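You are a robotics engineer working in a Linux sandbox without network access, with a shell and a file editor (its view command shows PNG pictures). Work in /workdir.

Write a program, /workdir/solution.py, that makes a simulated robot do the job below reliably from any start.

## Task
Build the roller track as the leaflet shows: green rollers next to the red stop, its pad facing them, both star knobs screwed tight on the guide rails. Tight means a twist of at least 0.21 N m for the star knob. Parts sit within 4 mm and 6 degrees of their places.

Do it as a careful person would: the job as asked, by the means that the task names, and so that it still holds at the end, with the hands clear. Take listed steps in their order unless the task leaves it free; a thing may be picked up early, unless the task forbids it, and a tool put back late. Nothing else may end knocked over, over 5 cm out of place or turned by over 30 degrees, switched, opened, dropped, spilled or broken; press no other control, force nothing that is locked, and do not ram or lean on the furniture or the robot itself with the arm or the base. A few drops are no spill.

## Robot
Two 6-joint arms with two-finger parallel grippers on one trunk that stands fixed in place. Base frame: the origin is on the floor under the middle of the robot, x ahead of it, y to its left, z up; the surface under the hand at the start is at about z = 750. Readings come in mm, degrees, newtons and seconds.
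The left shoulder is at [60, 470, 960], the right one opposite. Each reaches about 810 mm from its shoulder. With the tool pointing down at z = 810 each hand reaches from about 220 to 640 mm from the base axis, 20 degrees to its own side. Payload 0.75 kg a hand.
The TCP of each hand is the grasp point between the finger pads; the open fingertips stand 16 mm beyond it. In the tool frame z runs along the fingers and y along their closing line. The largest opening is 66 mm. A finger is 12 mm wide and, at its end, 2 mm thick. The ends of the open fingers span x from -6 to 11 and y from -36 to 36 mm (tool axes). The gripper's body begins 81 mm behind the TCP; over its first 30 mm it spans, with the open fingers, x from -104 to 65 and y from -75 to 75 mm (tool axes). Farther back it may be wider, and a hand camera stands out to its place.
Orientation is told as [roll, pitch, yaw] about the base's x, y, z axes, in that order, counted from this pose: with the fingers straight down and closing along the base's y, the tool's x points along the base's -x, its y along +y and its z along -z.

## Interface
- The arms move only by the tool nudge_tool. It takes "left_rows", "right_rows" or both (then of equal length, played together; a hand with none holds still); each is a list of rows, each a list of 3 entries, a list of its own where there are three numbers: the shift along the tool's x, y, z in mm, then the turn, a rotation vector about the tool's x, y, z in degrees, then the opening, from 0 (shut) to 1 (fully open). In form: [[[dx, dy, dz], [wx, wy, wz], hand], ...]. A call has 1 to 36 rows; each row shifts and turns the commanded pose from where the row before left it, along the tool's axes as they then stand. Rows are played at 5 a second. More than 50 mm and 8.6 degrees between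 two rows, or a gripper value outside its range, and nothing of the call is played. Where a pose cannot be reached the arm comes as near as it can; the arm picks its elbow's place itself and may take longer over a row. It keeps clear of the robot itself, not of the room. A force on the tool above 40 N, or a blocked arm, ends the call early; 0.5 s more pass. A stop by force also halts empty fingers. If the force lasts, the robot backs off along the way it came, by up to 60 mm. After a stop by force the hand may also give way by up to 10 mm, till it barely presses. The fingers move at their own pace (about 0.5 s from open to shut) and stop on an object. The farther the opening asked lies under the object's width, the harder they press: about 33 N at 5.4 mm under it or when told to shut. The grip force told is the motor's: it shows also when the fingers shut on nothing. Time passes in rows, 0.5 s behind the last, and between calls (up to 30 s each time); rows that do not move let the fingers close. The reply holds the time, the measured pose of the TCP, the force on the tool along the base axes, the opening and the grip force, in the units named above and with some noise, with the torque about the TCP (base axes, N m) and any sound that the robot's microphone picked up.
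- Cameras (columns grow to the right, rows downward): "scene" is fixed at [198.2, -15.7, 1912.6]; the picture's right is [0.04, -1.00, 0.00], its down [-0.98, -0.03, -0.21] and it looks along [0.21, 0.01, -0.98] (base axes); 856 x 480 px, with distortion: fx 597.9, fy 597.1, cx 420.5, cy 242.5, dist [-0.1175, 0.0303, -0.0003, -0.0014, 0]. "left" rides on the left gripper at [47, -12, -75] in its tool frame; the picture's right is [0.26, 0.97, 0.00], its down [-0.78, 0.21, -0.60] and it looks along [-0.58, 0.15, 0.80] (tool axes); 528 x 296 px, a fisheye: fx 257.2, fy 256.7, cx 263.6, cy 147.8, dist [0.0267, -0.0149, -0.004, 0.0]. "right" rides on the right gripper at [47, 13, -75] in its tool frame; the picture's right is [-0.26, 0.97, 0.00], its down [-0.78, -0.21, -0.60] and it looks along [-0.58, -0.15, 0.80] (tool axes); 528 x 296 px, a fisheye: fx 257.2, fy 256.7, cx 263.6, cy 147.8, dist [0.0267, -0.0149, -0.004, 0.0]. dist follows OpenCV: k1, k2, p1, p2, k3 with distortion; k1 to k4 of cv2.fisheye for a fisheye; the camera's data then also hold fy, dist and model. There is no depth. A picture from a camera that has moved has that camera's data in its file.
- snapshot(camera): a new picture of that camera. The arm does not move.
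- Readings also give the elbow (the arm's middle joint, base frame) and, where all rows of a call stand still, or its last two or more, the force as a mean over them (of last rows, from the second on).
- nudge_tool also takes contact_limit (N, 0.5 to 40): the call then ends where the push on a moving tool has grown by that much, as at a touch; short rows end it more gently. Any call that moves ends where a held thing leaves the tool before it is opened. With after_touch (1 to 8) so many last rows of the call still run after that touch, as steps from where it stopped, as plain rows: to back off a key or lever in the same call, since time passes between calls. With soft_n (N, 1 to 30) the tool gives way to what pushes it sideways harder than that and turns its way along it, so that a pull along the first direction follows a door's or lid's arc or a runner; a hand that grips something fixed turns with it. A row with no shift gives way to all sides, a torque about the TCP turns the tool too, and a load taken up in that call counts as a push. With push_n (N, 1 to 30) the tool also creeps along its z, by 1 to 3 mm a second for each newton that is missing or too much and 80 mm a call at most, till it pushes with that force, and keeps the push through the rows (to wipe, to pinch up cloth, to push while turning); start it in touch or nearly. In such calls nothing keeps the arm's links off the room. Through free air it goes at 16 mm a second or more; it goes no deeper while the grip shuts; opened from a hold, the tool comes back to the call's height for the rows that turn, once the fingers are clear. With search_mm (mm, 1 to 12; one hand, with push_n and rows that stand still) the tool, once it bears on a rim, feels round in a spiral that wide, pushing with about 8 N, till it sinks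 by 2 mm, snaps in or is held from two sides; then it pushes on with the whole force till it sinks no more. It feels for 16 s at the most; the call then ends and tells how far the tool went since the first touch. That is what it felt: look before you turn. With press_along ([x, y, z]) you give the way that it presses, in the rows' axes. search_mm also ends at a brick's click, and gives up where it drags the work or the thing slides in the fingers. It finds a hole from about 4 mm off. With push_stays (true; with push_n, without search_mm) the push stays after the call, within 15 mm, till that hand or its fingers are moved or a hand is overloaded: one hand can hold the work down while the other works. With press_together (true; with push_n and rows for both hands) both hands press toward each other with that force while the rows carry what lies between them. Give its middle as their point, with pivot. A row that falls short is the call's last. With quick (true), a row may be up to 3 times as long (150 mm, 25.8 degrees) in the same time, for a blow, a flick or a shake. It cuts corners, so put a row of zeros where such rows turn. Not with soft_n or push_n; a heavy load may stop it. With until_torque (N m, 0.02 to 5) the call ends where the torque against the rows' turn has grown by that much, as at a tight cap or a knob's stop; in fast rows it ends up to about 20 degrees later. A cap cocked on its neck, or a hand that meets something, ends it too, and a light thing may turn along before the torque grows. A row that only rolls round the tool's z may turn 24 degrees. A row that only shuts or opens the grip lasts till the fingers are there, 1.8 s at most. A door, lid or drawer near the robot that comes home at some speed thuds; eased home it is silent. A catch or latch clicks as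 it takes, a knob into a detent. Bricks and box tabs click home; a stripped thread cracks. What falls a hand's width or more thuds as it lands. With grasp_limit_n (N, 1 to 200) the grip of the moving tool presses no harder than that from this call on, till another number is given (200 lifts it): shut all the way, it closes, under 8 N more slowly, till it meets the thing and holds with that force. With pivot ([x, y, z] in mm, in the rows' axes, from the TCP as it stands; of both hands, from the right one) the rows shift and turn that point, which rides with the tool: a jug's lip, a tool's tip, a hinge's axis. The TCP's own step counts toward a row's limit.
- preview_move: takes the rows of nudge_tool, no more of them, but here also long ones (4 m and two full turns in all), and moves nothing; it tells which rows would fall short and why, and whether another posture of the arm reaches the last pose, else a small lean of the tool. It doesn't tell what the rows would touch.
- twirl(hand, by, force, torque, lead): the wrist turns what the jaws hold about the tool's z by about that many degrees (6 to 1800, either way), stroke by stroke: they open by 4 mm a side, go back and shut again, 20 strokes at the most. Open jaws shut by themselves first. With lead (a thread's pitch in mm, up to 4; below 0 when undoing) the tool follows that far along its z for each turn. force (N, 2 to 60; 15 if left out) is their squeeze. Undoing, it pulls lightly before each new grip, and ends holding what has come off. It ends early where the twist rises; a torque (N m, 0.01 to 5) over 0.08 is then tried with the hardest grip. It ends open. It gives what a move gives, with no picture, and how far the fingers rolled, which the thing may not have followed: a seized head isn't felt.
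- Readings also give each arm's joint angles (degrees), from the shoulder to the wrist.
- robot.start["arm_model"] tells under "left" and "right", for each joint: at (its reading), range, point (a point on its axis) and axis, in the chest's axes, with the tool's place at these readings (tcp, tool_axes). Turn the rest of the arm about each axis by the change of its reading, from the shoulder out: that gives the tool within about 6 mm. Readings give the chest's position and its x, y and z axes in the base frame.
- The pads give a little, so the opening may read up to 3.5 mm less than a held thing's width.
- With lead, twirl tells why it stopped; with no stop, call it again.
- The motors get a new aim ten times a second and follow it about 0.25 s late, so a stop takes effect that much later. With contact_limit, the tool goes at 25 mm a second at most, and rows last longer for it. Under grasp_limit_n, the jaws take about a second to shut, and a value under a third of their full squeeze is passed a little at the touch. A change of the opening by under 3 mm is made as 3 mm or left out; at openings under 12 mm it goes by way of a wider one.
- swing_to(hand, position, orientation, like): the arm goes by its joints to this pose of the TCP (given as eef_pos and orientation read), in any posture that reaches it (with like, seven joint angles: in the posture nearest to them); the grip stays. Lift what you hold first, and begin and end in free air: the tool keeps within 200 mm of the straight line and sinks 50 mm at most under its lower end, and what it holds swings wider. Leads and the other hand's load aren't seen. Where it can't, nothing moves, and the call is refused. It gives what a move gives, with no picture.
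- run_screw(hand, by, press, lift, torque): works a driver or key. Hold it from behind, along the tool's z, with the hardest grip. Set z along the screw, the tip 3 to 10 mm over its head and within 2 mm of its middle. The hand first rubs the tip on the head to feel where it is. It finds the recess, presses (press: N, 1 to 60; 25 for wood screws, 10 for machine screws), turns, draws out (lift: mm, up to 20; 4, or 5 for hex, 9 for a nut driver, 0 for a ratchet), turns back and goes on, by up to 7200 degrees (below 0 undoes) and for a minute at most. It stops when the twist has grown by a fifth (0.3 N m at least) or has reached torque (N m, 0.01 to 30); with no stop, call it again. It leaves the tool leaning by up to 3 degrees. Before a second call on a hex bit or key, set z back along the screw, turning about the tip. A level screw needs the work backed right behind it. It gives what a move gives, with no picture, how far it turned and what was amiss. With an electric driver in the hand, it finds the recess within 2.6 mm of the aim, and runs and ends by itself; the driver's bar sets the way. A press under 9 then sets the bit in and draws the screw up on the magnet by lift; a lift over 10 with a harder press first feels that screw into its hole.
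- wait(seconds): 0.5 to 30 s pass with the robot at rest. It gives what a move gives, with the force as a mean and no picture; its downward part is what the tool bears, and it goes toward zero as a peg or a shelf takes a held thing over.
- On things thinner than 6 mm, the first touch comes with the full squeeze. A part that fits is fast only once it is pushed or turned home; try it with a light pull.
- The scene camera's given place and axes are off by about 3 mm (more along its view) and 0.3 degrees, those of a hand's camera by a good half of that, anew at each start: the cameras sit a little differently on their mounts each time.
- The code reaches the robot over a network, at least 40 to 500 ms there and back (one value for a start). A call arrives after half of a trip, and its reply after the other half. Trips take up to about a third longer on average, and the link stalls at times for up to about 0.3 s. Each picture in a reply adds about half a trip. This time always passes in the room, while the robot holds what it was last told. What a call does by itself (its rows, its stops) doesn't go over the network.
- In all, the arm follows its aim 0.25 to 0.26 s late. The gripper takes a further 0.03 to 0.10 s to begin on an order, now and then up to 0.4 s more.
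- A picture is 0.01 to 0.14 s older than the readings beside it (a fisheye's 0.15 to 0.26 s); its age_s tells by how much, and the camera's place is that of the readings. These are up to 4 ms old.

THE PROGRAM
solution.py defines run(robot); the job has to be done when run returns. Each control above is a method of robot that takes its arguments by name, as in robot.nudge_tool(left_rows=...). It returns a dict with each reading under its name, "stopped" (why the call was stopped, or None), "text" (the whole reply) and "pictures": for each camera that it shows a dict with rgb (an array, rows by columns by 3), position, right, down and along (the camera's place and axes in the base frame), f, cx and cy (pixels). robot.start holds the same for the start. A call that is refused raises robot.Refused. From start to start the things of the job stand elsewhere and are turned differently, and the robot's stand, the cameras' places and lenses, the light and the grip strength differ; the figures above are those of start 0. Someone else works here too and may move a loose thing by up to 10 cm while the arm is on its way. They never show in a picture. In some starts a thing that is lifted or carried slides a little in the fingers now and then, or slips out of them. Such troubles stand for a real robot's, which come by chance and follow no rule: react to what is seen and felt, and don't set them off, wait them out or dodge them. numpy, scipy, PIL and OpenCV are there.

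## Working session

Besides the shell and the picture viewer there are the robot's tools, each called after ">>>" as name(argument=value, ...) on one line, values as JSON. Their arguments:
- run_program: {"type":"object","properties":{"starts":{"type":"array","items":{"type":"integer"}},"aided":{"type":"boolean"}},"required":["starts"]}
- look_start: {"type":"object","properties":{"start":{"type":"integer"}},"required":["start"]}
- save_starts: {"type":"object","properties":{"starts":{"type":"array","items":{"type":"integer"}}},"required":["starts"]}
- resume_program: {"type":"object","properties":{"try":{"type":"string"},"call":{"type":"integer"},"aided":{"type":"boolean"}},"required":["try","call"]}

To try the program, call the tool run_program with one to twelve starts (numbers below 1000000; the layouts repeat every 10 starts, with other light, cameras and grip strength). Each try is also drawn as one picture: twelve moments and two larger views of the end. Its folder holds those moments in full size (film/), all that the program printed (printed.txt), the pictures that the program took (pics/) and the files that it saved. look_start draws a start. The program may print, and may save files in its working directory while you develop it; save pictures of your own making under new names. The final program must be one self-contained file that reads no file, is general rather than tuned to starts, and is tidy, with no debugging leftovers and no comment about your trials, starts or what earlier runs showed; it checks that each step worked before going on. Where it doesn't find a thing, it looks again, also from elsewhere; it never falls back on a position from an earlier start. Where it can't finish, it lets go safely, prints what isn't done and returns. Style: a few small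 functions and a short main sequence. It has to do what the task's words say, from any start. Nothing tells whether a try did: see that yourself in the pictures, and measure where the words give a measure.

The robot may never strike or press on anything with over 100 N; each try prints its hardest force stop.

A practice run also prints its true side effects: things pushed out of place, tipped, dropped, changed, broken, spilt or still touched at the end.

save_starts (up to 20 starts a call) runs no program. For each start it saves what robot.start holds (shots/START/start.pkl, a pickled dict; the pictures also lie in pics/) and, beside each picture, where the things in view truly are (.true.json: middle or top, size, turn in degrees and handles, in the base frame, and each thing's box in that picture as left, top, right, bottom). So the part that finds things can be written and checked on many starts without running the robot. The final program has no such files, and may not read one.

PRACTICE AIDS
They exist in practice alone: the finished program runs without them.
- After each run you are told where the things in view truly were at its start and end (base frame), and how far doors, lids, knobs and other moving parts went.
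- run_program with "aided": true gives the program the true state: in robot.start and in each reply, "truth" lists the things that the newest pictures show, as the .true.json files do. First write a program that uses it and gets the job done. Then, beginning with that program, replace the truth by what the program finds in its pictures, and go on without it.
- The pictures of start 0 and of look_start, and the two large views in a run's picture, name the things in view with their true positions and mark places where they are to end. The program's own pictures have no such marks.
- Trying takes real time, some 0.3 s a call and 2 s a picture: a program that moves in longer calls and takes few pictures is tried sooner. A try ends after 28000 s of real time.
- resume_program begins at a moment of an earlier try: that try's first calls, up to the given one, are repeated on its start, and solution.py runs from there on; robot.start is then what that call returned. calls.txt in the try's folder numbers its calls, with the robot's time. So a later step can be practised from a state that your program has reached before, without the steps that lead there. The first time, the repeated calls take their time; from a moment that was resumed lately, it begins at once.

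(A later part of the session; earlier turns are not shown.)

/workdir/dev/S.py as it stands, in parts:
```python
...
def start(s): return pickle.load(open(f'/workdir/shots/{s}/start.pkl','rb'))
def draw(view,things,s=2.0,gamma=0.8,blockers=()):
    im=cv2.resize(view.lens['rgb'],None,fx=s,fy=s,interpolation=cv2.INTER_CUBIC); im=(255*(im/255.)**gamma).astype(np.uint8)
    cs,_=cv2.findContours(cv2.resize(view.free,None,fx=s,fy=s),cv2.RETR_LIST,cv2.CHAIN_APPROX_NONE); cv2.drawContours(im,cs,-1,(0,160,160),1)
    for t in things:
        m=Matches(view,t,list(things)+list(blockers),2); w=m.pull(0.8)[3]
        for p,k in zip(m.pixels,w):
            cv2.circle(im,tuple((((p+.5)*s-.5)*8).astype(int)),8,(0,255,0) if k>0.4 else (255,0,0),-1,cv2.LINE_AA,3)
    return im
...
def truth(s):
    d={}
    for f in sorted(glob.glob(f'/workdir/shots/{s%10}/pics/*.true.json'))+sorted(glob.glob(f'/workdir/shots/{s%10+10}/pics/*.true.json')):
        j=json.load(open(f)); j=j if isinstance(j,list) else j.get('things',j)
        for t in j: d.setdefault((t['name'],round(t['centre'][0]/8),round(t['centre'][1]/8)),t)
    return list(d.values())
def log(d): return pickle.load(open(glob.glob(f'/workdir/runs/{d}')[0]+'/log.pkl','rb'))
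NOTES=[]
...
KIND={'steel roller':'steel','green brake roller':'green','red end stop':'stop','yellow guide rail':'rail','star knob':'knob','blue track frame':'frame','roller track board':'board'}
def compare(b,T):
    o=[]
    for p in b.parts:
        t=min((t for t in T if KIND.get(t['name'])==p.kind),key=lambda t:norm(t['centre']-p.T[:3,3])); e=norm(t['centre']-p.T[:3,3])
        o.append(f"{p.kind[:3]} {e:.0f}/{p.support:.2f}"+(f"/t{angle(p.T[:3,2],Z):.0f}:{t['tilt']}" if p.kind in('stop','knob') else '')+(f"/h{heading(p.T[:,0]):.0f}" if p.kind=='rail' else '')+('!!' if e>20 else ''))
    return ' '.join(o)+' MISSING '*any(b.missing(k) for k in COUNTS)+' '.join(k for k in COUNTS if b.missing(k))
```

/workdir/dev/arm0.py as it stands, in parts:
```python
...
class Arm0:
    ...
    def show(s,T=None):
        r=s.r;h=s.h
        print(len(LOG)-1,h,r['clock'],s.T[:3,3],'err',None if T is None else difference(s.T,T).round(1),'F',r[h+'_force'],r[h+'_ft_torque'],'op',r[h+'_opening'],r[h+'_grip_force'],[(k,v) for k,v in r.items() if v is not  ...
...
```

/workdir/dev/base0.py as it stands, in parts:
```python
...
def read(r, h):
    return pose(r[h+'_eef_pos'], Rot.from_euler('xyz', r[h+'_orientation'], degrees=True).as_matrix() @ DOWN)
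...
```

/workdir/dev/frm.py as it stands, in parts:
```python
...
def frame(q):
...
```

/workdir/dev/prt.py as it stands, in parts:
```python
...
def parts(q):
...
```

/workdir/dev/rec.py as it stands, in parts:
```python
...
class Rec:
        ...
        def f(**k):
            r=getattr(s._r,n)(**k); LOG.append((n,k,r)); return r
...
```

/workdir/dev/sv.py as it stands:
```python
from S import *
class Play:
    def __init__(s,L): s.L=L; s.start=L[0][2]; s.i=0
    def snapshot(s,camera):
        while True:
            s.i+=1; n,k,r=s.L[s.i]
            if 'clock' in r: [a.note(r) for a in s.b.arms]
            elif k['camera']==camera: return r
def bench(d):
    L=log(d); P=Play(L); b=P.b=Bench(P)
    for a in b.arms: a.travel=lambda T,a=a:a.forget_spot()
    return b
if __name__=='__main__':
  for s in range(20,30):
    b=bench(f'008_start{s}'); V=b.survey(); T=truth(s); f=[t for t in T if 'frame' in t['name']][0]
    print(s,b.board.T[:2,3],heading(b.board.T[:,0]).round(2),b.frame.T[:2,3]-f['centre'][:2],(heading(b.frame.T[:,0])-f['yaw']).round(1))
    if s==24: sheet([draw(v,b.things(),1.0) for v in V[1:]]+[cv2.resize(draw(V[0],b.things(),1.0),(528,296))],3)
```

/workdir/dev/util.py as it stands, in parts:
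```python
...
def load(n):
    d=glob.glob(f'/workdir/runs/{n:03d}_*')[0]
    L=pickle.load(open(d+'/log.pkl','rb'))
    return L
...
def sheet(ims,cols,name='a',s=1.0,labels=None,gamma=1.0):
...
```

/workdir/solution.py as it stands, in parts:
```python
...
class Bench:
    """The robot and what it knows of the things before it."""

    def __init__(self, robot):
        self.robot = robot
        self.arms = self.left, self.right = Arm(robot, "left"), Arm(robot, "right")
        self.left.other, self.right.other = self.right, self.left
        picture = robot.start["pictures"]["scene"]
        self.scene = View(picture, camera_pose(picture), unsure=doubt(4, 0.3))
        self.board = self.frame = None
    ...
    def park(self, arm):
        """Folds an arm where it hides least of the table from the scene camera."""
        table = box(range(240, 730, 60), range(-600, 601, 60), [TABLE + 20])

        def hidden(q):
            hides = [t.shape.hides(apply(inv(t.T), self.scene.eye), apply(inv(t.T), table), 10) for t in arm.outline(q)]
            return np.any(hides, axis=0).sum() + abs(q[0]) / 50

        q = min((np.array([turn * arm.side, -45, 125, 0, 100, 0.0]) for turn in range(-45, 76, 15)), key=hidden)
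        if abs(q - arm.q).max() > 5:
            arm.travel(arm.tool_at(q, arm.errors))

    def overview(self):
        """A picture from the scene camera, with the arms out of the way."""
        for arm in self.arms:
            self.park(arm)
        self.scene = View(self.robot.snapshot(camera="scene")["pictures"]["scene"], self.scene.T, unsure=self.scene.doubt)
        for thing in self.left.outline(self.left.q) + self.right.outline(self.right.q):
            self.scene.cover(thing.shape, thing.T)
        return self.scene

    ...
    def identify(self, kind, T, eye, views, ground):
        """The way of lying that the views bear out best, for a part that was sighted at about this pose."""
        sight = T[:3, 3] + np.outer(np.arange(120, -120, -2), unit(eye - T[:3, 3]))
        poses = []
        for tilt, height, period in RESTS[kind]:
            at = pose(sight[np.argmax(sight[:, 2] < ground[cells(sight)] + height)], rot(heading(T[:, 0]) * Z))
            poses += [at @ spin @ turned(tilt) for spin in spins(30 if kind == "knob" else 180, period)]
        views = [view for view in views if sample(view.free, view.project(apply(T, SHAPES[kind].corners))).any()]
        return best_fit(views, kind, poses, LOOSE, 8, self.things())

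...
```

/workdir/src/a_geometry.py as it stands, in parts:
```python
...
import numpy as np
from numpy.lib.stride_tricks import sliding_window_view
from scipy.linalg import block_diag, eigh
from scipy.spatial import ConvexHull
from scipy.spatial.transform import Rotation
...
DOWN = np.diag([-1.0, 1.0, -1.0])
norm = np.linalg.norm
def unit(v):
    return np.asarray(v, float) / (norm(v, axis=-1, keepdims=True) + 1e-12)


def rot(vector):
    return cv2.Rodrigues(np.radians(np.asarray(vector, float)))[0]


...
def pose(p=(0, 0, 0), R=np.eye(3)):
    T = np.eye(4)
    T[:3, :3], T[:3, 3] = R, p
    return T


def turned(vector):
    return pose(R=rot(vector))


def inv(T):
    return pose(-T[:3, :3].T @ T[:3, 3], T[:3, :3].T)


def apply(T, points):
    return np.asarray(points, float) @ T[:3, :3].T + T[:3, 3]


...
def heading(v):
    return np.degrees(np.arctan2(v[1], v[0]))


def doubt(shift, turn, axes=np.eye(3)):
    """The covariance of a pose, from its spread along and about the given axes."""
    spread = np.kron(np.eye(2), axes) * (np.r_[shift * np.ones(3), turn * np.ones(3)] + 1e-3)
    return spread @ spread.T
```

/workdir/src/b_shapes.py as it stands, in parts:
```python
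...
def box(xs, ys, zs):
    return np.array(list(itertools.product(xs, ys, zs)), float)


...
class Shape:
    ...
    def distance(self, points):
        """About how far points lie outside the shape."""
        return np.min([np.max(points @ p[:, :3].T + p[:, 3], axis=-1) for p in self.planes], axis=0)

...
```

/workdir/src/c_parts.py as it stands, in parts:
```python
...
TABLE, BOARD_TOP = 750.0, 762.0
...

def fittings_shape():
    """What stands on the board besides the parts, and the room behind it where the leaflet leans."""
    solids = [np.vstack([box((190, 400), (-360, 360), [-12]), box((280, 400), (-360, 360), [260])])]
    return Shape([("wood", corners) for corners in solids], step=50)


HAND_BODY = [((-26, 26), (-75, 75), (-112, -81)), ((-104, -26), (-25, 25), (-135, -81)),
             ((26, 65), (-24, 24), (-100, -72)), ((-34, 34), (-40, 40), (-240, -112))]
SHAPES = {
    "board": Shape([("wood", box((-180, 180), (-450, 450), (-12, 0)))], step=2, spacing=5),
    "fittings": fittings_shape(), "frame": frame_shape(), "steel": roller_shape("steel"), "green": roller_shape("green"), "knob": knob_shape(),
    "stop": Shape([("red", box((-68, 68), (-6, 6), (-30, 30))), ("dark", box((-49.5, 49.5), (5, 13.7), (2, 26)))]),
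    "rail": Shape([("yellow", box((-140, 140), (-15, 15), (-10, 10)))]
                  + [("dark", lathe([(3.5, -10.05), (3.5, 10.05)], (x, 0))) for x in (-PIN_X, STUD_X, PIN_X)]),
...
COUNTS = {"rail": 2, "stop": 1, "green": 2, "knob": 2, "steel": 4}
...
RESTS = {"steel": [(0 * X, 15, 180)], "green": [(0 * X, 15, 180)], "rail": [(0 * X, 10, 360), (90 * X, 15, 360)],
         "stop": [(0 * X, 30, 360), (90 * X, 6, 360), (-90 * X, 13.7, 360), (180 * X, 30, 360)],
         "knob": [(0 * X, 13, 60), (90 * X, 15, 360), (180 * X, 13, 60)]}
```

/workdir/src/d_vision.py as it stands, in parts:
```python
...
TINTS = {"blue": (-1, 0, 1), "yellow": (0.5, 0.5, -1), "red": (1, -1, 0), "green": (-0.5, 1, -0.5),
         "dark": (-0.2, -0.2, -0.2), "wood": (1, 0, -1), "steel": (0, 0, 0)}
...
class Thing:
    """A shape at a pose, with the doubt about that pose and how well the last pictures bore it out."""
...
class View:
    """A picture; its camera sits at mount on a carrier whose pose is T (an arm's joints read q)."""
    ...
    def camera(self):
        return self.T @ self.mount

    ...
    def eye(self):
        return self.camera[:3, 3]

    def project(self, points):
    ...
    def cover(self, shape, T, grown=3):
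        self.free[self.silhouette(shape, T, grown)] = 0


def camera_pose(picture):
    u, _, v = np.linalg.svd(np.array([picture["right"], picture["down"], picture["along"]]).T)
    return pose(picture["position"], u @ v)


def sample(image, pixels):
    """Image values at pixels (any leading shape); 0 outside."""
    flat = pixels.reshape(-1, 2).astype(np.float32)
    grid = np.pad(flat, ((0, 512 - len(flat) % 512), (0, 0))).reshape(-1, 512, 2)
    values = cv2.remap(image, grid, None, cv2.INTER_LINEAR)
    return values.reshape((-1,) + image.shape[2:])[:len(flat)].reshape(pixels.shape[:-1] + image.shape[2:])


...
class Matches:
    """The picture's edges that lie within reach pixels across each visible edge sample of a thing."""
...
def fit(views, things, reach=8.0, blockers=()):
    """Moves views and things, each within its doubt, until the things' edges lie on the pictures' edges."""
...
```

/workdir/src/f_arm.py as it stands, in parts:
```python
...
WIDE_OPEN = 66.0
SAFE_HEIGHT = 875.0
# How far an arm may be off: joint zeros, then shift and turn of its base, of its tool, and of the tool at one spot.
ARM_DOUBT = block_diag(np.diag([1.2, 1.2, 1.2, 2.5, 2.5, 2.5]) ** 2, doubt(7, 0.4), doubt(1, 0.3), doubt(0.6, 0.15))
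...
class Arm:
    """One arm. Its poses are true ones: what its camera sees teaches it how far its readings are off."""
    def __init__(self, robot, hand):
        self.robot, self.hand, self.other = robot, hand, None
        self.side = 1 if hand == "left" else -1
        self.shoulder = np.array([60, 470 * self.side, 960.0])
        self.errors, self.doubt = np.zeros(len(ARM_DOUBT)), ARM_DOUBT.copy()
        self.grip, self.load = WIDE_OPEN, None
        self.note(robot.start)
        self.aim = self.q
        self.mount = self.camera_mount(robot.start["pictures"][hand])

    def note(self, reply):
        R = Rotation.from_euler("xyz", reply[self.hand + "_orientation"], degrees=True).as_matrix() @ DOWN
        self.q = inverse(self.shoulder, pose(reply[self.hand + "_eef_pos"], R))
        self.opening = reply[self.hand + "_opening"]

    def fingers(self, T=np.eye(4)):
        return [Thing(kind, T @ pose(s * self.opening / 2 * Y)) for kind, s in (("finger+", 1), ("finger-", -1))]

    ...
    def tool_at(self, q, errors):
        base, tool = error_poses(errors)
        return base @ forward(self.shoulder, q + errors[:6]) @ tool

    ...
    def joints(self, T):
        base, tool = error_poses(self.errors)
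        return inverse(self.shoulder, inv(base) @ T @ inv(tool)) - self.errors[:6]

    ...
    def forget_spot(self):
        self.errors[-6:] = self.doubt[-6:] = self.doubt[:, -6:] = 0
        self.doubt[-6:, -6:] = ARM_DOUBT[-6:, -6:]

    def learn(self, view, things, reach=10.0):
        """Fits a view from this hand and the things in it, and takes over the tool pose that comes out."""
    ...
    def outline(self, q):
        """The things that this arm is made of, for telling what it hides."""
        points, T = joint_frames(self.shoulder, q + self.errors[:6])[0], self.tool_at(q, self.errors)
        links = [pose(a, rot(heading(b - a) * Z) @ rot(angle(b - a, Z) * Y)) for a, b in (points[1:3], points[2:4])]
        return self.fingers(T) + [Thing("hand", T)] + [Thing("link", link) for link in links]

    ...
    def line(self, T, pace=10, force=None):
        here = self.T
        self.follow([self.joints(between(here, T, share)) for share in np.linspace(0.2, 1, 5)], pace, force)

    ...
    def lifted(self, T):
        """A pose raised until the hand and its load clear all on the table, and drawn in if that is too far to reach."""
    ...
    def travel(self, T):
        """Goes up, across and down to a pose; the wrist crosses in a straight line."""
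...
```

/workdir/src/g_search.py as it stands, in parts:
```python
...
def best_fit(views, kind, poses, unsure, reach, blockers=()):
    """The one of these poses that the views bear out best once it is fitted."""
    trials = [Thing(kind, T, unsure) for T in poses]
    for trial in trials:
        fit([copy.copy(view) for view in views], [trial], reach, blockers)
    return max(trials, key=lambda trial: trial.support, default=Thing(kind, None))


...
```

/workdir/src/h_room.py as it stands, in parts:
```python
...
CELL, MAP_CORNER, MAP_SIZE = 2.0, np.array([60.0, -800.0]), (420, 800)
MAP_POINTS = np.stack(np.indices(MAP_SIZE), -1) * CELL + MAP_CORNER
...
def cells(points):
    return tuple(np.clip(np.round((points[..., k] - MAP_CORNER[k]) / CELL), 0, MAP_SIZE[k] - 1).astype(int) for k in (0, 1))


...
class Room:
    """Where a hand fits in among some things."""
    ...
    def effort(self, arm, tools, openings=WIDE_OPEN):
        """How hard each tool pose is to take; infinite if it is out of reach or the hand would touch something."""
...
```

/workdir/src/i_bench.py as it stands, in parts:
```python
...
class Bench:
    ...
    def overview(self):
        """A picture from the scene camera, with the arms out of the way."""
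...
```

View /workdir/v/a.png

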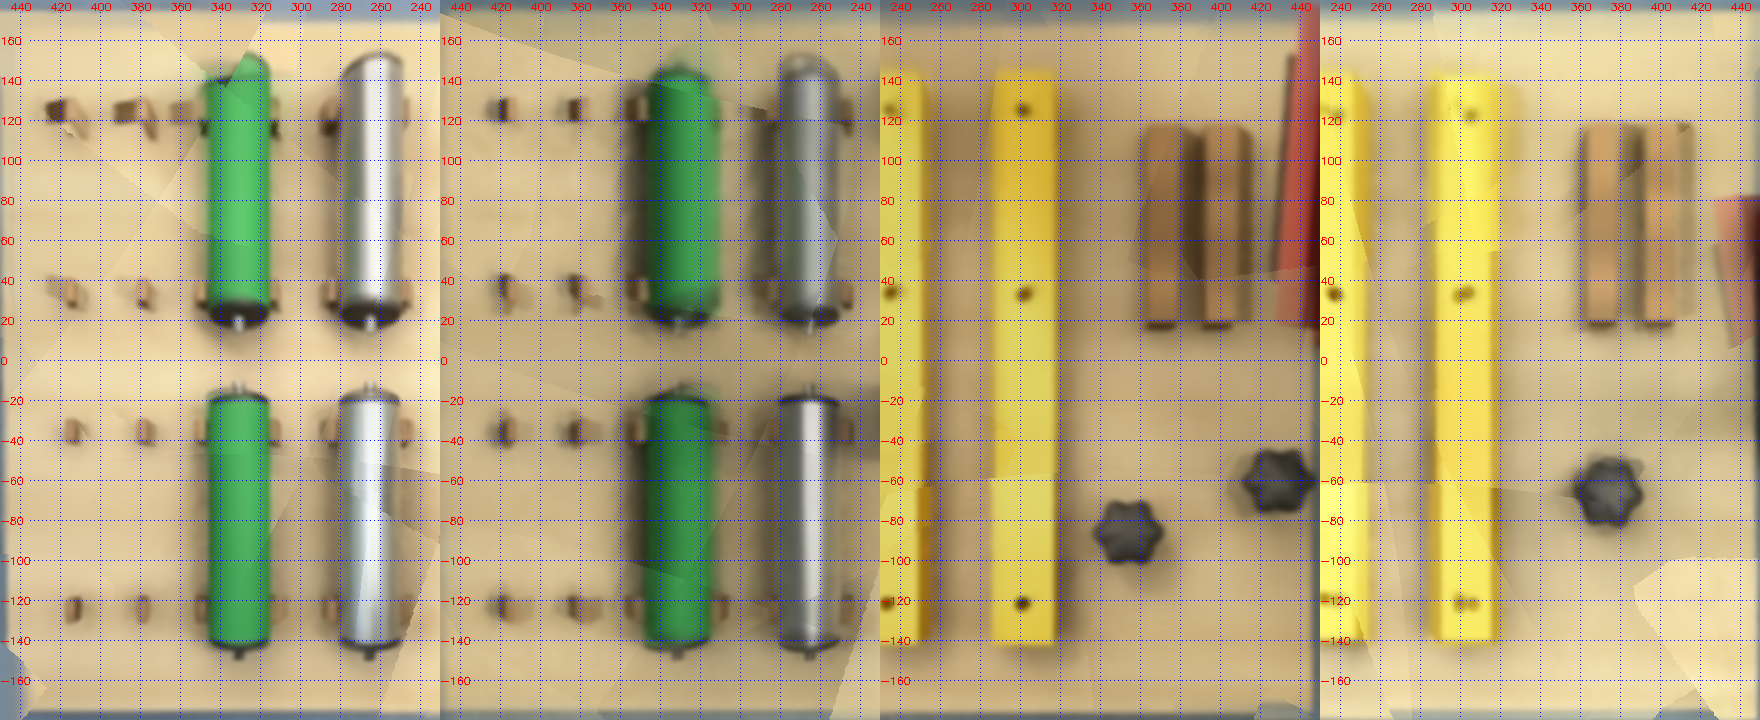

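```bash
cd /workdir/dev; export OMP_NUM_THREADS=1 OPENBLAS_NUM_THREADS=1; mkdir -p old; cp ../src/g_search.py ../src/i_bench.py old/; rm ../src/g_search.py; git -C /workdir init -q 2>/dev/null; mv ../src/h_room.py ../src/g_room.py
cat > ../src/h_search.py <<'E'
# ---------------------------------------------------------------- finding things

def spins(step, end=360):
    return [turned(a * Z) for a in range(0, end, step)]


def top_view(views, levels):
    """The table's colours (as logarithms) seen from above, put together from views at these height maps."""
    points = np.array([np.dstack([MAP_POINTS, level])[::2, ::2] for level in levels])
    total, weights = 0, 0
    for view in views:
        pixels, rays = view.project(points), points - view.eye
        weight = sample(view.free, pixels) * (unit(rays)[..., 2] * np.minimum(view.lens["f"] / norm(rays, axis=-1), 0.6)) ** 2
        total += np.sum(weight[..., None] * np.log(sample(view.rgb, pixels) + 12), axis=0)
        weights += weight.sum(0)
    nearest = tuple(distance_transform_edt(weights < 1e-4, return_distances=False, return_indices=True))
    return np.float32(total[nearest] / weights[nearest][..., None])


def sightings(views, kind, T, ground):
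    """Scores and poses of places where a thing, lying as in T on the ground, stands out from its surroundings."""
    colour, corners = SHAPES[kind].solids[0]
    *footprint, top = abs(apply(T, SHAPES[kind].corners if kind in ("frame", "knob") else corners)).max(0)
    image = top_view(views, [ground + min(h, T[2, 3] + top - 6) for h in np.arange(12, max(top, 13), 18)])
    if colour != "steel":
        image = image @ np.float32(TINTS[colour])
    half = np.round(np.divide(footprint, 3)).astype(int)
    grid = np.dstack([*np.mgrid[-750:750:3, -750:750:3], np.zeros((500, 500))])
    hits = []
    for spin in spins(int(np.clip(500 / footprint[0], 3, 30)), 180):
        points = apply(spin, grid) + 480 * X
        plan = sample(image, np.clip((points[..., :2] - MAP_CORNER) / CELL / 2, 0, np.subtract(image.shape[:2], 1))[..., ::-1])
        scores = 0
        for axis, side in itertools.product((0, 1), (1, -1)):
            strips = cv2.blur(plan, (3, 2 * half[0] + 1) if axis else (2 * half[1] + 1, 3))
            step = np.roll(strips, side * (half[axis] - 2), axis) - np.roll(strips, side * (half[axis] + 3), axis)
            scores += np.sqrt(norm(step, axis=2) if colour == "steel" else np.maximum(step, 0))
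        if colour == "steel":
            scores *= np.exp(-(np.ptp(cv2.blur(plan, 2 * half[::-1] - 3), axis=2) / 0.4) ** 2)
        peaks = scores == cv2.dilate(scores, np.ones((15, 15)))
        for k in np.argsort(-scores[peaks])[:12]:
            spot = points[peaks][k]
            hits.append((scores[peaks][k], pose(spot + ground[cells(spot)] * Z) @ spin @ T))
    return hits


def distinct(hits, count):
    """The poses of the best hits, leaving out those that lie close to a better one."""
    kept = []
    for _, T in sorted(hits, key=lambda hit: -hit[0]):
        if len(kept) < count and all(norm((T - other)[:2, 3]) > 25 for other in kept):
            kept.append(T)
    return kept


def best_fit(views, kind, poses, unsure, reach, blockers=()):
    """The one of these poses that the views bear out best once it is fitted."""
    trials = [Thing(kind, T, unsure) for T in poses]
    for trial in trials:
        fit([copy.copy(view) for view in views], [trial], reach, blockers)
    return max(trials, key=lambda trial: trial.support)


E
python3 - <<'E'
import re
p='/workdir/src/a_geometry.py'; s=open(p).read()
s=s.replace("from numpy.lib.stride_tricks import sliding_window_view\n","").replace("from scipy.spatial import","from scipy.ndimage import distance_transform_edt\nfrom scipy.spatial import",1); open(p,'w').write(s)
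p='/workdir/src/c_parts.py'; s=open(p).read()
s=s.replace("""[260])])]
""","""[260])])]
    solids += [box((20, 120), (y - 8, y + 8), (0, 13)) for y in (-370, -400)]
    solids += [box((x - 6, x + 6), (y + 15 * side, y + 21 * side), (0, 13))
               for x in (-124, -36, 36, 124) for y in (265, 330, 395) for side in (1, -1)]
"""); open(p,'w').write(s)
E
cat > t3.py <<'E'
from sv import *
for s in range(20,30):
    b=bench(f'008_start{s}'); v=b.overview(); T=truth(s); t0=time.time()
    g=np.full(MAP_SIZE,BOARD_TOP)
    for k in('board','frame'):
        H=sightings([v],k,np.eye(4),g); t=[t for t in T if KIND.get(t['name'])==k][0]
        print(s,k,[((P[:2,3]-t['centre'][:2]).round(),int((heading(P[:,0])-t['yaw']+45)%90-45),round(float(max(h[0] for h in H if h[1] is P)),2)) for P in distinct(H,2)],'%.1f'%(time.time()-t0))
E
python3 t3.py
```

```text
20 board [(array([  2., -10.]), 0, 2.76), (array([ -1., 191.]), 0, 2.17)] 1.5
20 frame [(array([  7., -13.]), 0, 2.24), (array([  6., -44.]), -6, 1.88)] 3.0
21 board [(array([ -5., -10.]), 0, 2.6), (array([ -5., -43.]), 0, 2.06)] 1.5
21 frame [(array([-5., -4.]), 0, 2.75), (array([ -9., -49.]), 0, 2.0)] 2.9
22 board [(array([ 5., -3.]), 0, 2.47), (array([  5., 153.]), 0, 1.92)] 1.5
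22 frame [(array([ 8., -1.]), 1, 2.31), (array([ 87., 545.]), 37, 1.68)] 3.0
23 board [(array([-2.,  0.]), 0, 2.81), (array([ -2., 201.]), 0, 2.05)] 1.4
23 frame [(array([0., 1.]), -1, 2.71), (array([ -19., -105.]), 2, 1.87)] 2.8
24 board [(array([ 5., -1.]), 0, 2.61), (array([  5., -70.]), 0, 1.96)] 1.4
24 frame [(array([ 9., -5.]), -1, 2.07), (array([ 393., -741.]), -16, 1.52)] 2.9
25 board [(array([-4., -7.]), 0, 2.66), (array([  -4., -139.]), 0, 1.87)] 1.5
25 frame [(array([ 1., -4.]), 0, 2.45), (array([   1., -100.]), 0, 1.69)] 3.0
26 board [(array([2., 3.]), 0, 2.84), (array([  2., 207.]), 0, 2.16)] 1.5
26 frame [(array([7., 3.]), 0, 2.64), (array([  7., -36.]), 0, 2.13)] 3.3
27 board [(array([-10.,  11.]), 0, 2.07), (array([-10., 152.]), 0, 1.92)] 1.7
27 frame [(array([  81., -563.]), 12, 1.8), (array([ 117., -848.]), -45, 1.73)] 3.2
28 board [(array([-4.,  6.]), 0, 2.56), (array([ -7., 162.]), 0, 1.97)] 1.5
28 frame [(array([-3.,  5.]), 0, 2.73), (array([ -7., -58.]), 0, 1.98)] 3.0
29 board [(array([2., 2.]), 0, 2.66), (array([  2., 134.]), 0, 1.87)] 1.6
29 frame [(array([3., 2.]), 1, 2.6), (array([ -9., -94.]), 4, 1.75)] 3.0
```

```bash
cd /workdir/dev; export OMP_NUM_THREADS=1 OPENBLAS_NUM_THREADS=1; python3 - <<'E'
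from sv import *
ims=[]
for s in (27,):
    b=bench(f'008_start{s}'); v=b.overview(); g=np.full(MAP_SIZE,BOARD_TOP)
    ims+=[draw(v,[],1.0),cv2.resize(np.clip(np.exp(top_view([v],[g+12,g+30,g+48]))-12,0,255).astype(np.uint8)[::-1,::-1],None,fx=2,fy=2)]
    print(v.eye)
sheet(ims,2)
E
```

```text
[-594.8 1040.9 1753.5]
```

View /workdir/v/a.png

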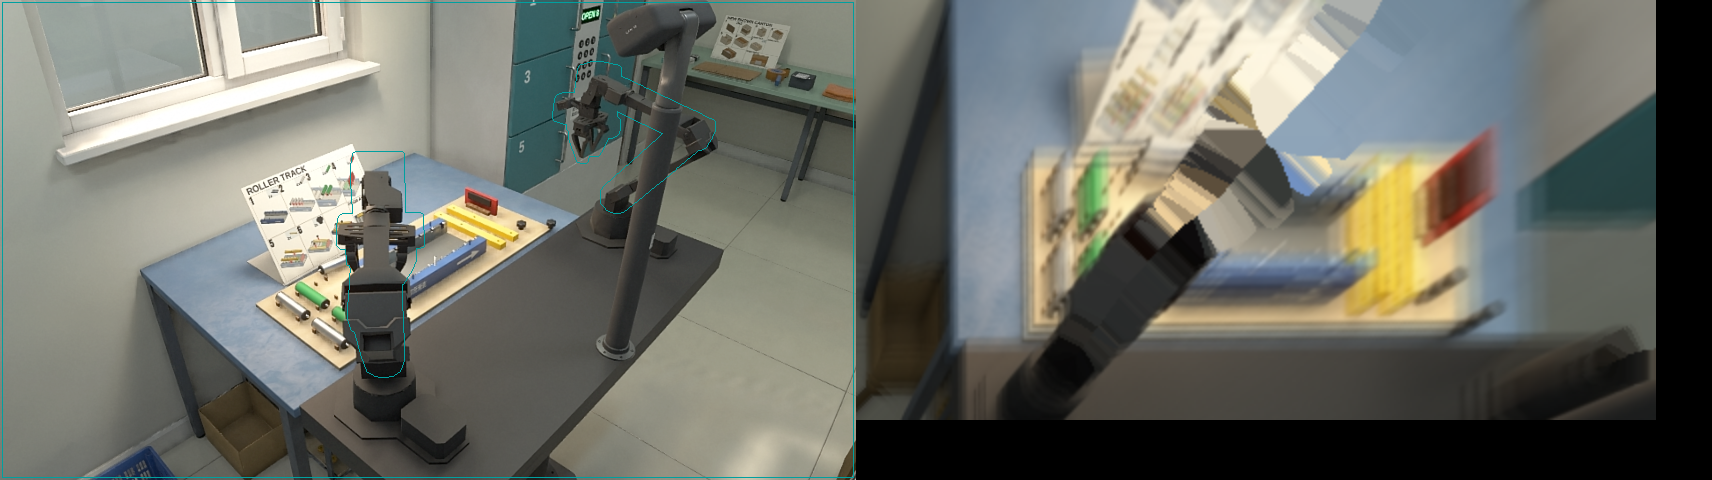

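```bash
cd /workdir/dev; export OMP_NUM_THREADS=1 OPENBLAS_NUM_THREADS=1
cat > ../src/i_bench.py <<'E'
# ---------------------------------------------------------------- the bench

FIXED = doubt(0, 0)
NUDGED = doubt((3, 3, 0.3), (0.1, 0.1, 1))
SHIFTED = doubt((15, 15, 0), (0, 0, 4))
ASKEW = doubt((4, 4, 2), (3, 3, 5))
LOOSE = doubt((12, 12, 5), (4, 4, 12))
GOOD = 0.55


class Bench:
    """The robot and what it knows of the things before it."""

    def __init__(self, robot):
        self.robot = robot
        self.arms = self.left, self.right = Arm(robot, "left"), Arm(robot, "right")
        self.left.other, self.right.other = self.right, self.left
        picture = robot.start["pictures"]["scene"]
        self.scene = View(picture, camera_pose(picture))
        self.board = self.frame = None
        self.parts, self.fitted = [], {}

    def things(self, without=()):
        for part, seat in self.fitted.items():
            part.T = self.frame.T @ seat
        return [thing for thing in (self.board, self.frame, *self.parts) if thing and thing not in without]

    def room(self, *without):
        return Room(self.things(without) + [Thing("fittings", self.board.T)])

    def missing(self, kind):
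        return COUNTS[kind] - sum(part.kind == kind for part in self.parts)

    def park(self, arm):
        """Folds an arm where it hides least of the table from the scene camera."""
        table = box(range(240, 730, 60), range(-600, 601, 60), [TABLE + 20])

        def hidden(q):
            hides = [t.shape.hides(apply(inv(t.T), self.scene.eye), apply(inv(t.T), table), 10) for t in arm.outline(q)]
            return np.any(hides, axis=0).sum() + abs(q[0]) / 50

        if abs(arm.q - FOLDED)[1:].max() > 8:
            q = min((np.r_[turn * arm.side, FOLDED[1:]] for turn in range(-45, 76, 15)), key=hidden)
            arm.travel(arm.tool_at(q, arm.errors))

    def overview(self):
        """A picture from the scene camera, with the arms out of the way."""
        for arm in self.arms:
            self.park(arm)
        self.scene = View(self.robot.snapshot(camera="scene")["pictures"]["scene"], self.scene.T, unsure=doubt(1, 0.05))
        for thing in self.left.outline(self.left.q) + self.right.outline(self.right.q):
            self.scene.cover(thing.shape, thing.T)
        return self.scene

    def hand_view(self, arm):
        view = View(self.robot.snapshot(camera=arm.hand)["pictures"][arm.hand], arm.T, arm.mount, doubt(1, 0.3), arm.q)
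        for thing in arm.fingers(arm.T) + arm.other.outline(arm.other.q):
            view.cover(thing.shape, thing.T)
        return view

    def views_from_afar(self, arm, targets):
        """Views of these points, from postures that differ as much as may be."""
        turns = [rot(yaw * Z) @ rot(pitch * Y) @ rot(roll * X) @ DOWN
                 for yaw in range(0, 360, 30) for pitch in (-15, 5, 25) for roll in (-15, 15)]
        room, postures, views = self.room(), [arm.q], []
        self.park(arm.other)
        for target in targets:
            tools = np.array([arm.lifted(pose(target - R @ [-50, 0, 210], R)) for R in turns])
            novelty = np.min([np.minimum(abs(arm.joints(tools) - q), 60).sum(1) for q in postures], axis=0)
            efforts = room.effort(arm, tools) - novelty / 80
            if np.isfinite(efforts.min()):
                arm.travel(tools[efforts.argmin()])
                postures.append(arm.q)
                views.append(self.hand_view(arm))
        return views

    def sweep(self, arm):
        """Views of an arm's half of the table."""
        spots = np.array([(0, 130), (-90, 400), (-90, 100), (90, 460), (60, 180), (-20, 330)]) * [1, arm.side]
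        return self.views_from_afar(arm, apply(self.board.T, np.pad(spots, ((0, 0), (0, 1)))))

    def find_large(self, kind, views, witnesses):
        """The board or the frame, as the views suggest it and the witnesses (views) bear it out."""
        poses = distinct(sightings(views, kind, np.eye(4), np.full(MAP_SIZE, BOARD_TOP)), 3)
        return best_fit(witnesses, kind, [T if T[0, 0] > 0 else T @ turned(180 * Z) for T in poses], SHIFTED, 10)

    def find(self, kind, views):
        """Adds the missing parts of a kind that the views show."""
        ground = Room([self.board, self.frame, *self.fitted]).about
        hits = [hit for tilt, height, _ in RESTS[kind][:2] for hit in sightings(views, kind, pose(height * Z, rot(tilt)), ground)]
        poses = [T for T in distinct(hits, 30) if self.vacant(kind, T)][:self.missing(kind) + 2]
        for part in sorted((self.identify(kind, T, views, ground) for T in poses), key=lambda part: -part.support):
            note("  cand", kind, part.T[:3, 3].round(), part.support, part.samples)
            if self.missing(kind) and part.support > GOOD and self.vacant(kind, part.T):
                self.parts.append(part)

    def identify(self, kind, T, views, ground):
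        """The way of lying that the views bear out best, for a part that was sighted at about this pose."""
        foot = pose([*T[:2, 3], ground[cells(T[:3, 3])]], rot(heading(T[:, 0]) * Z))
        poses = [foot @ spin @ pose(height * Z, rot(tilt)) for tilt, height, period in RESTS[kind]
                 for spin in spins(30 if kind == "knob" else 180, period)]
        shown = [len(Matches(view, Thing(kind, T), self.things(), 0).points) for view in views]
        return best_fit([views[k] for k in np.argsort(shown)[-4:]], kind, poses, LOOSE, 14, self.things())

    def vacant(self, kind, T):
        """Whether a part could lie there: on or beside the board, and clear of all that is known."""
        corners = SHAPES[kind].solids[0][1]
        core = apply(T, box(*np.outer(corners.max(0), np.linspace(-0.6, 0.6, 5))))
        clear = all(thing.shape.distance(apply(inv(thing.T), core)).min() > 0 for thing in self.things([self.board]))
        return clear and (abs(apply(inv(self.board.T), T[:3, 3])) < (240, 650, 120)).all()

    def calibrate(self, sweeps):
        """Teaches the arms their errors afresh from their views, those with most of the frame first."""
        for arm, views in zip(self.arms, sweeps):
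            arm.doubt = ARM_DOUBT.copy()
            for view in sorted(views, key=lambda view: -len(Matches(view, self.frame, [], 0).points)):
                arm.forget_spot()
                arm.learn(view, self.things())
                note("  cal", arm.hand, self.board.support, self.frame.support, self.frame.samples)

    def survey(self):
        scene = self.overview()
        self.board = self.find_large("board", [scene], [scene])
        sweeps = [self.sweep(arm) for arm in self.arms]
        views = sum(sweeps, [scene])
        self.frame = self.find_large("frame", views, [scene])
        self.board.doubt, self.frame.doubt = NUDGED, FIXED
        self.calibrate(sweeps)
        self.frame = best_fit(views, "frame", [self.frame.T @ spin for spin in spins(180)], FIXED, 3)
        scene.doubt = doubt(4, 0.3)
        fit([scene], self.things(), 6)
        for kind in COUNTS:
            self.find(kind, views)
        self.board.doubt = NUDGED
        for part in self.parts:
            part.doubt = ASKEW
        self.calibrate(sweeps)


E
sed -i 's/^SAFE_HEIGHT = 875.0/SAFE_HEIGHT = 875.0\nFOLDED = np.array([0, -45, 125, 0, 100, 0.0])/' ../src/f_arm.py
cat > t.py <<'E'
from sv import *
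for s in map(int,sys.argv[1:]):
    b=bench(f'008_start{s}'); t1=time.time(); NOTES.clear(); b.survey(); T=truth(s); f=[t for t in T if 'frame' in t['name']][0]
    for a in b.arms: a.robot=None; del a.travel
    b.robot=None; import S; pickle.dump(b,open(f'/tmp/b{s}.pkl','wb'))
    W=pose(f['centre']-41*Z,rot(f['yaw']*Z))@inv(b.frame.T)
    for p in b.things(): p.T=W@p.T
    print(s,'%.0fs'%(time.time()-t1),round(heading(W[:,0])),b.board.T[:2,3],compare(b,T))
    rej={k:sorted([float(n.split()[-2]) for n in NOTES if 'cand '+k in n])[::-1][COUNTS[k]-1:COUNTS[k]+1] for k in COUNTS}; print('    ',rej, min(float(n.split()[-2]) for n in NOTES if ' cal ' in n and int(n.split()[-1])>100))
E
(python3 t.py 20 21 22 23 24 > /tmp/o1 2>&1 & python3 t.py 25 26 27 28 29 > /tmp/o2 2>&1; wait); cat /tmp/o1 /tmp/o2
```

```text
20 23s 0 [444.94 -19.57] rai 1/0.93/h180 rai 1/0.94/h180 sto 4/0.83/t0:0 gre 2/0.00 gre 1/0.00 kno 1/0.95/t3:0 kno 10/0.54/t3:90 MISSING steel
     {'rail': [0.75, 0.28], 'stop': [0.89, 0.35], 'green': [0.88, 0.26], 'knob': [0.68, 0.39], 'steel': []} 0.66
21 24s 0 [544.96 -19.92] rai 1/0.70/h-180 rai 1/0.89/h-180 sto 5/0.78/t0:0 gre 2/0.00 gre 2/0.00 kno 2/0.90/t2:0 kno 2/0.95/t1:0 ste 2/0.00 ste 2/0.00 MISSING steel
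     {'rail': [0.85, 0.42], 'stop': [0.81, 0.24], 'green': [0.87, 0.25], 'knob': [0.87, 0.48], 'steel': [0.14]} 0.74
22 22s 0 [445.37  30.06] sto 4/0.83/t93:94 gre 2/0.00 gre 2/0.00 kno 2/0.92/t2:0 kno 2/0.00/t178:180 ste 3/0.00 MISSING rail steel
     {'rail': [0.45, 0.25], 'stop': [0.89, 0.3], 'green': [0.87, 0.3], 'knob': [0.87, 0.66], 'steel': []} 0.74
23 25s 0 [544.71  30.88] rai 0/0.92/h-180 rai 22/0.00/h171!! sto 5/0.37/t179:0 gre 4/0.00 gre 2/0.00 kno 1/0.93/t2:0 kno 1/0.94/t2:0 ste 3/0.00 MISSING steel
     {'rail': [0.94, 0.23], 'stop': [0.88, 0.27], 'green': [0.86, 0.39], 'knob': [0.91, 0.54], 'steel': []} 0.77
24 23s 1 [444.91 -18.94] rai 1/0.84/h-180 rai 18/0.15/h-178 sto 4/0.86/t89:90 gre 3/0.00 gre 2/0.00 kno 2/0.92/t4:0 kno 2/0.88/t2:0 ste 6/0.00 MISSING steel
     {'rail': [0.57, 0.21], 'stop': [0.91, 0.36], 'green': [0.85, 0.34], 'knob': [0.84, 0.51], 'steel': []} 0.58
25 23s 0 [444.84 -19.36] rai 0/0.91/h180 rai 1/0.94/h180 sto 4/0.83/t0:0 gre 2/0.00 gre 2/0.00 kno 2/0.86/t1:0 kno 1/0.70/t1:0 ste 3/0.00 ste 2/0.00 MISSING steel
     {'rail': [0.7, 0.37], 'stop': [0.82, 0.28], 'green': [0.87, 0.28], 'knob': [0.84, 0.56], 'steel': []} 0.38
26 22s 0 [445.11  30.53] rai 1/0.91/h180 rai 1/0.95/h-180 sto 4/0.91/t179:0 gre 2/0.50 gre 1/0.00 kno 2/0.00/t3:0 kno 1/0.86/t2:0 ste 3/0.00 MISSING steel
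     {'rail': [0.84, 0.36], 'stop': [0.95, 0.29], 'green': [0.84, 0.45], 'knob': [0.83, 0.41], 'steel': []} 0.5
27 22s 0 [444.9  -19.15] rai 1/0.64/h-180 rai 0/0.88/h180 sto 5/0.79/t179:0 gre 2/0.00 gre 2/0.00 kno 2/0.91/t2:0 kno 2/0.92/t1:0 MISSING steel
     {'rail': [0.91, 0.87], 'stop': [0.75, 0.52], 'green': [0.87, 0.29], 'knob': [0.85, 0.29], 'steel': []} 0.58
28 23s -1 [445.19  29.59] rai 1/0.91/h180 rai 1/0.95/h-180 sto 5/0.77/t0:0 gre 1/0.00 gre 2/0.00 kno 2/0.92/t4:0 kno 11/0.79/t4:180 ste 1/0.00 MISSING steel
     {'rail': [0.82, 0.25], 'stop': [0.82, 0.28], 'green': [0.89, 0.41], 'knob': [0.85, 0.39], 'steel': []} 0.67
29 23s 0 [445.66 -18.86] rai 1/0.90/h180 rai 1/0.95/h180 sto 4/0.85/t0:0 gre 2/0.00 gre 2/0.00 kno 3/0.00/t2:0 kno 0/0.79/t2:0 MISSING steel
     {'rail': [0.78, 0.46], 'stop': [0.88, 0.36], 'green': [0.85, 0.26], 'knob': [0.7, 0.25], 'steel': []} 0.72
```

```bash
cd /workdir/dev; export OMP_NUM_THREADS=1 OPENBLAS_NUM_THREADS=1
cat > cache.py <<'E'
from sv import *
class Done(Exception): pass
def stage(s):
    f=f'/tmp/st{s}.pkl'
    import os
    if os.path.exists(f): return pickle.load(open(f,'rb'))
    b=bench(f'008_start{s}')
    def find(k,V): raise Done(V)
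    b.find=find
    try: b.survey()
    except Done as e: V=e.args[0]
    del b.find
    for a in b.arms: a.robot=None; del a.travel
    b.robot=None; pickle.dump((b,V),open(f,'wb')); return b,V
if __name__=='__main__':
    for s in sys.argv[1:]: stage(int(s))
E
python3 cache.py 20 21 22 23 24 & python3 cache.py 25 26 27 28 29; wait
python3 - <<'E'
from cache import *
ims=[]
for s,k in ((22,'rail'),(23,'rail'),(20,'steel'),(29,'steel')):
    b,V=stage(s); g=Room([b.board,b.frame]).about
    im=cv2.resize(np.clip(np.exp(top_view(V,[g+12]))-12,0,255).astype(np.uint8),None,fx=2,fy=2)
    H=sightings(V,k,pose(RESTS[k][0][1]*Z),g)
    for i,P in enumerate(distinct(H,30 if k=='steel' else 5)):
        r=SHAPES[k].corners[:,0].max(); c=cells(apply(P,[[-r,0,0],[r,0,0]])); cv2.line(im,(int(c[1][0]),int(c[0][0])),(int(c[1][1]),int(c[0][1])),(255,0,255)); cv2.putText(im,str(i),(int(c[1].mean()),int(c[0].mean())),0,.4,(255,0,0))
    ims.append(im)
sheet(ims,2)
E
```

```text
(no output)
```

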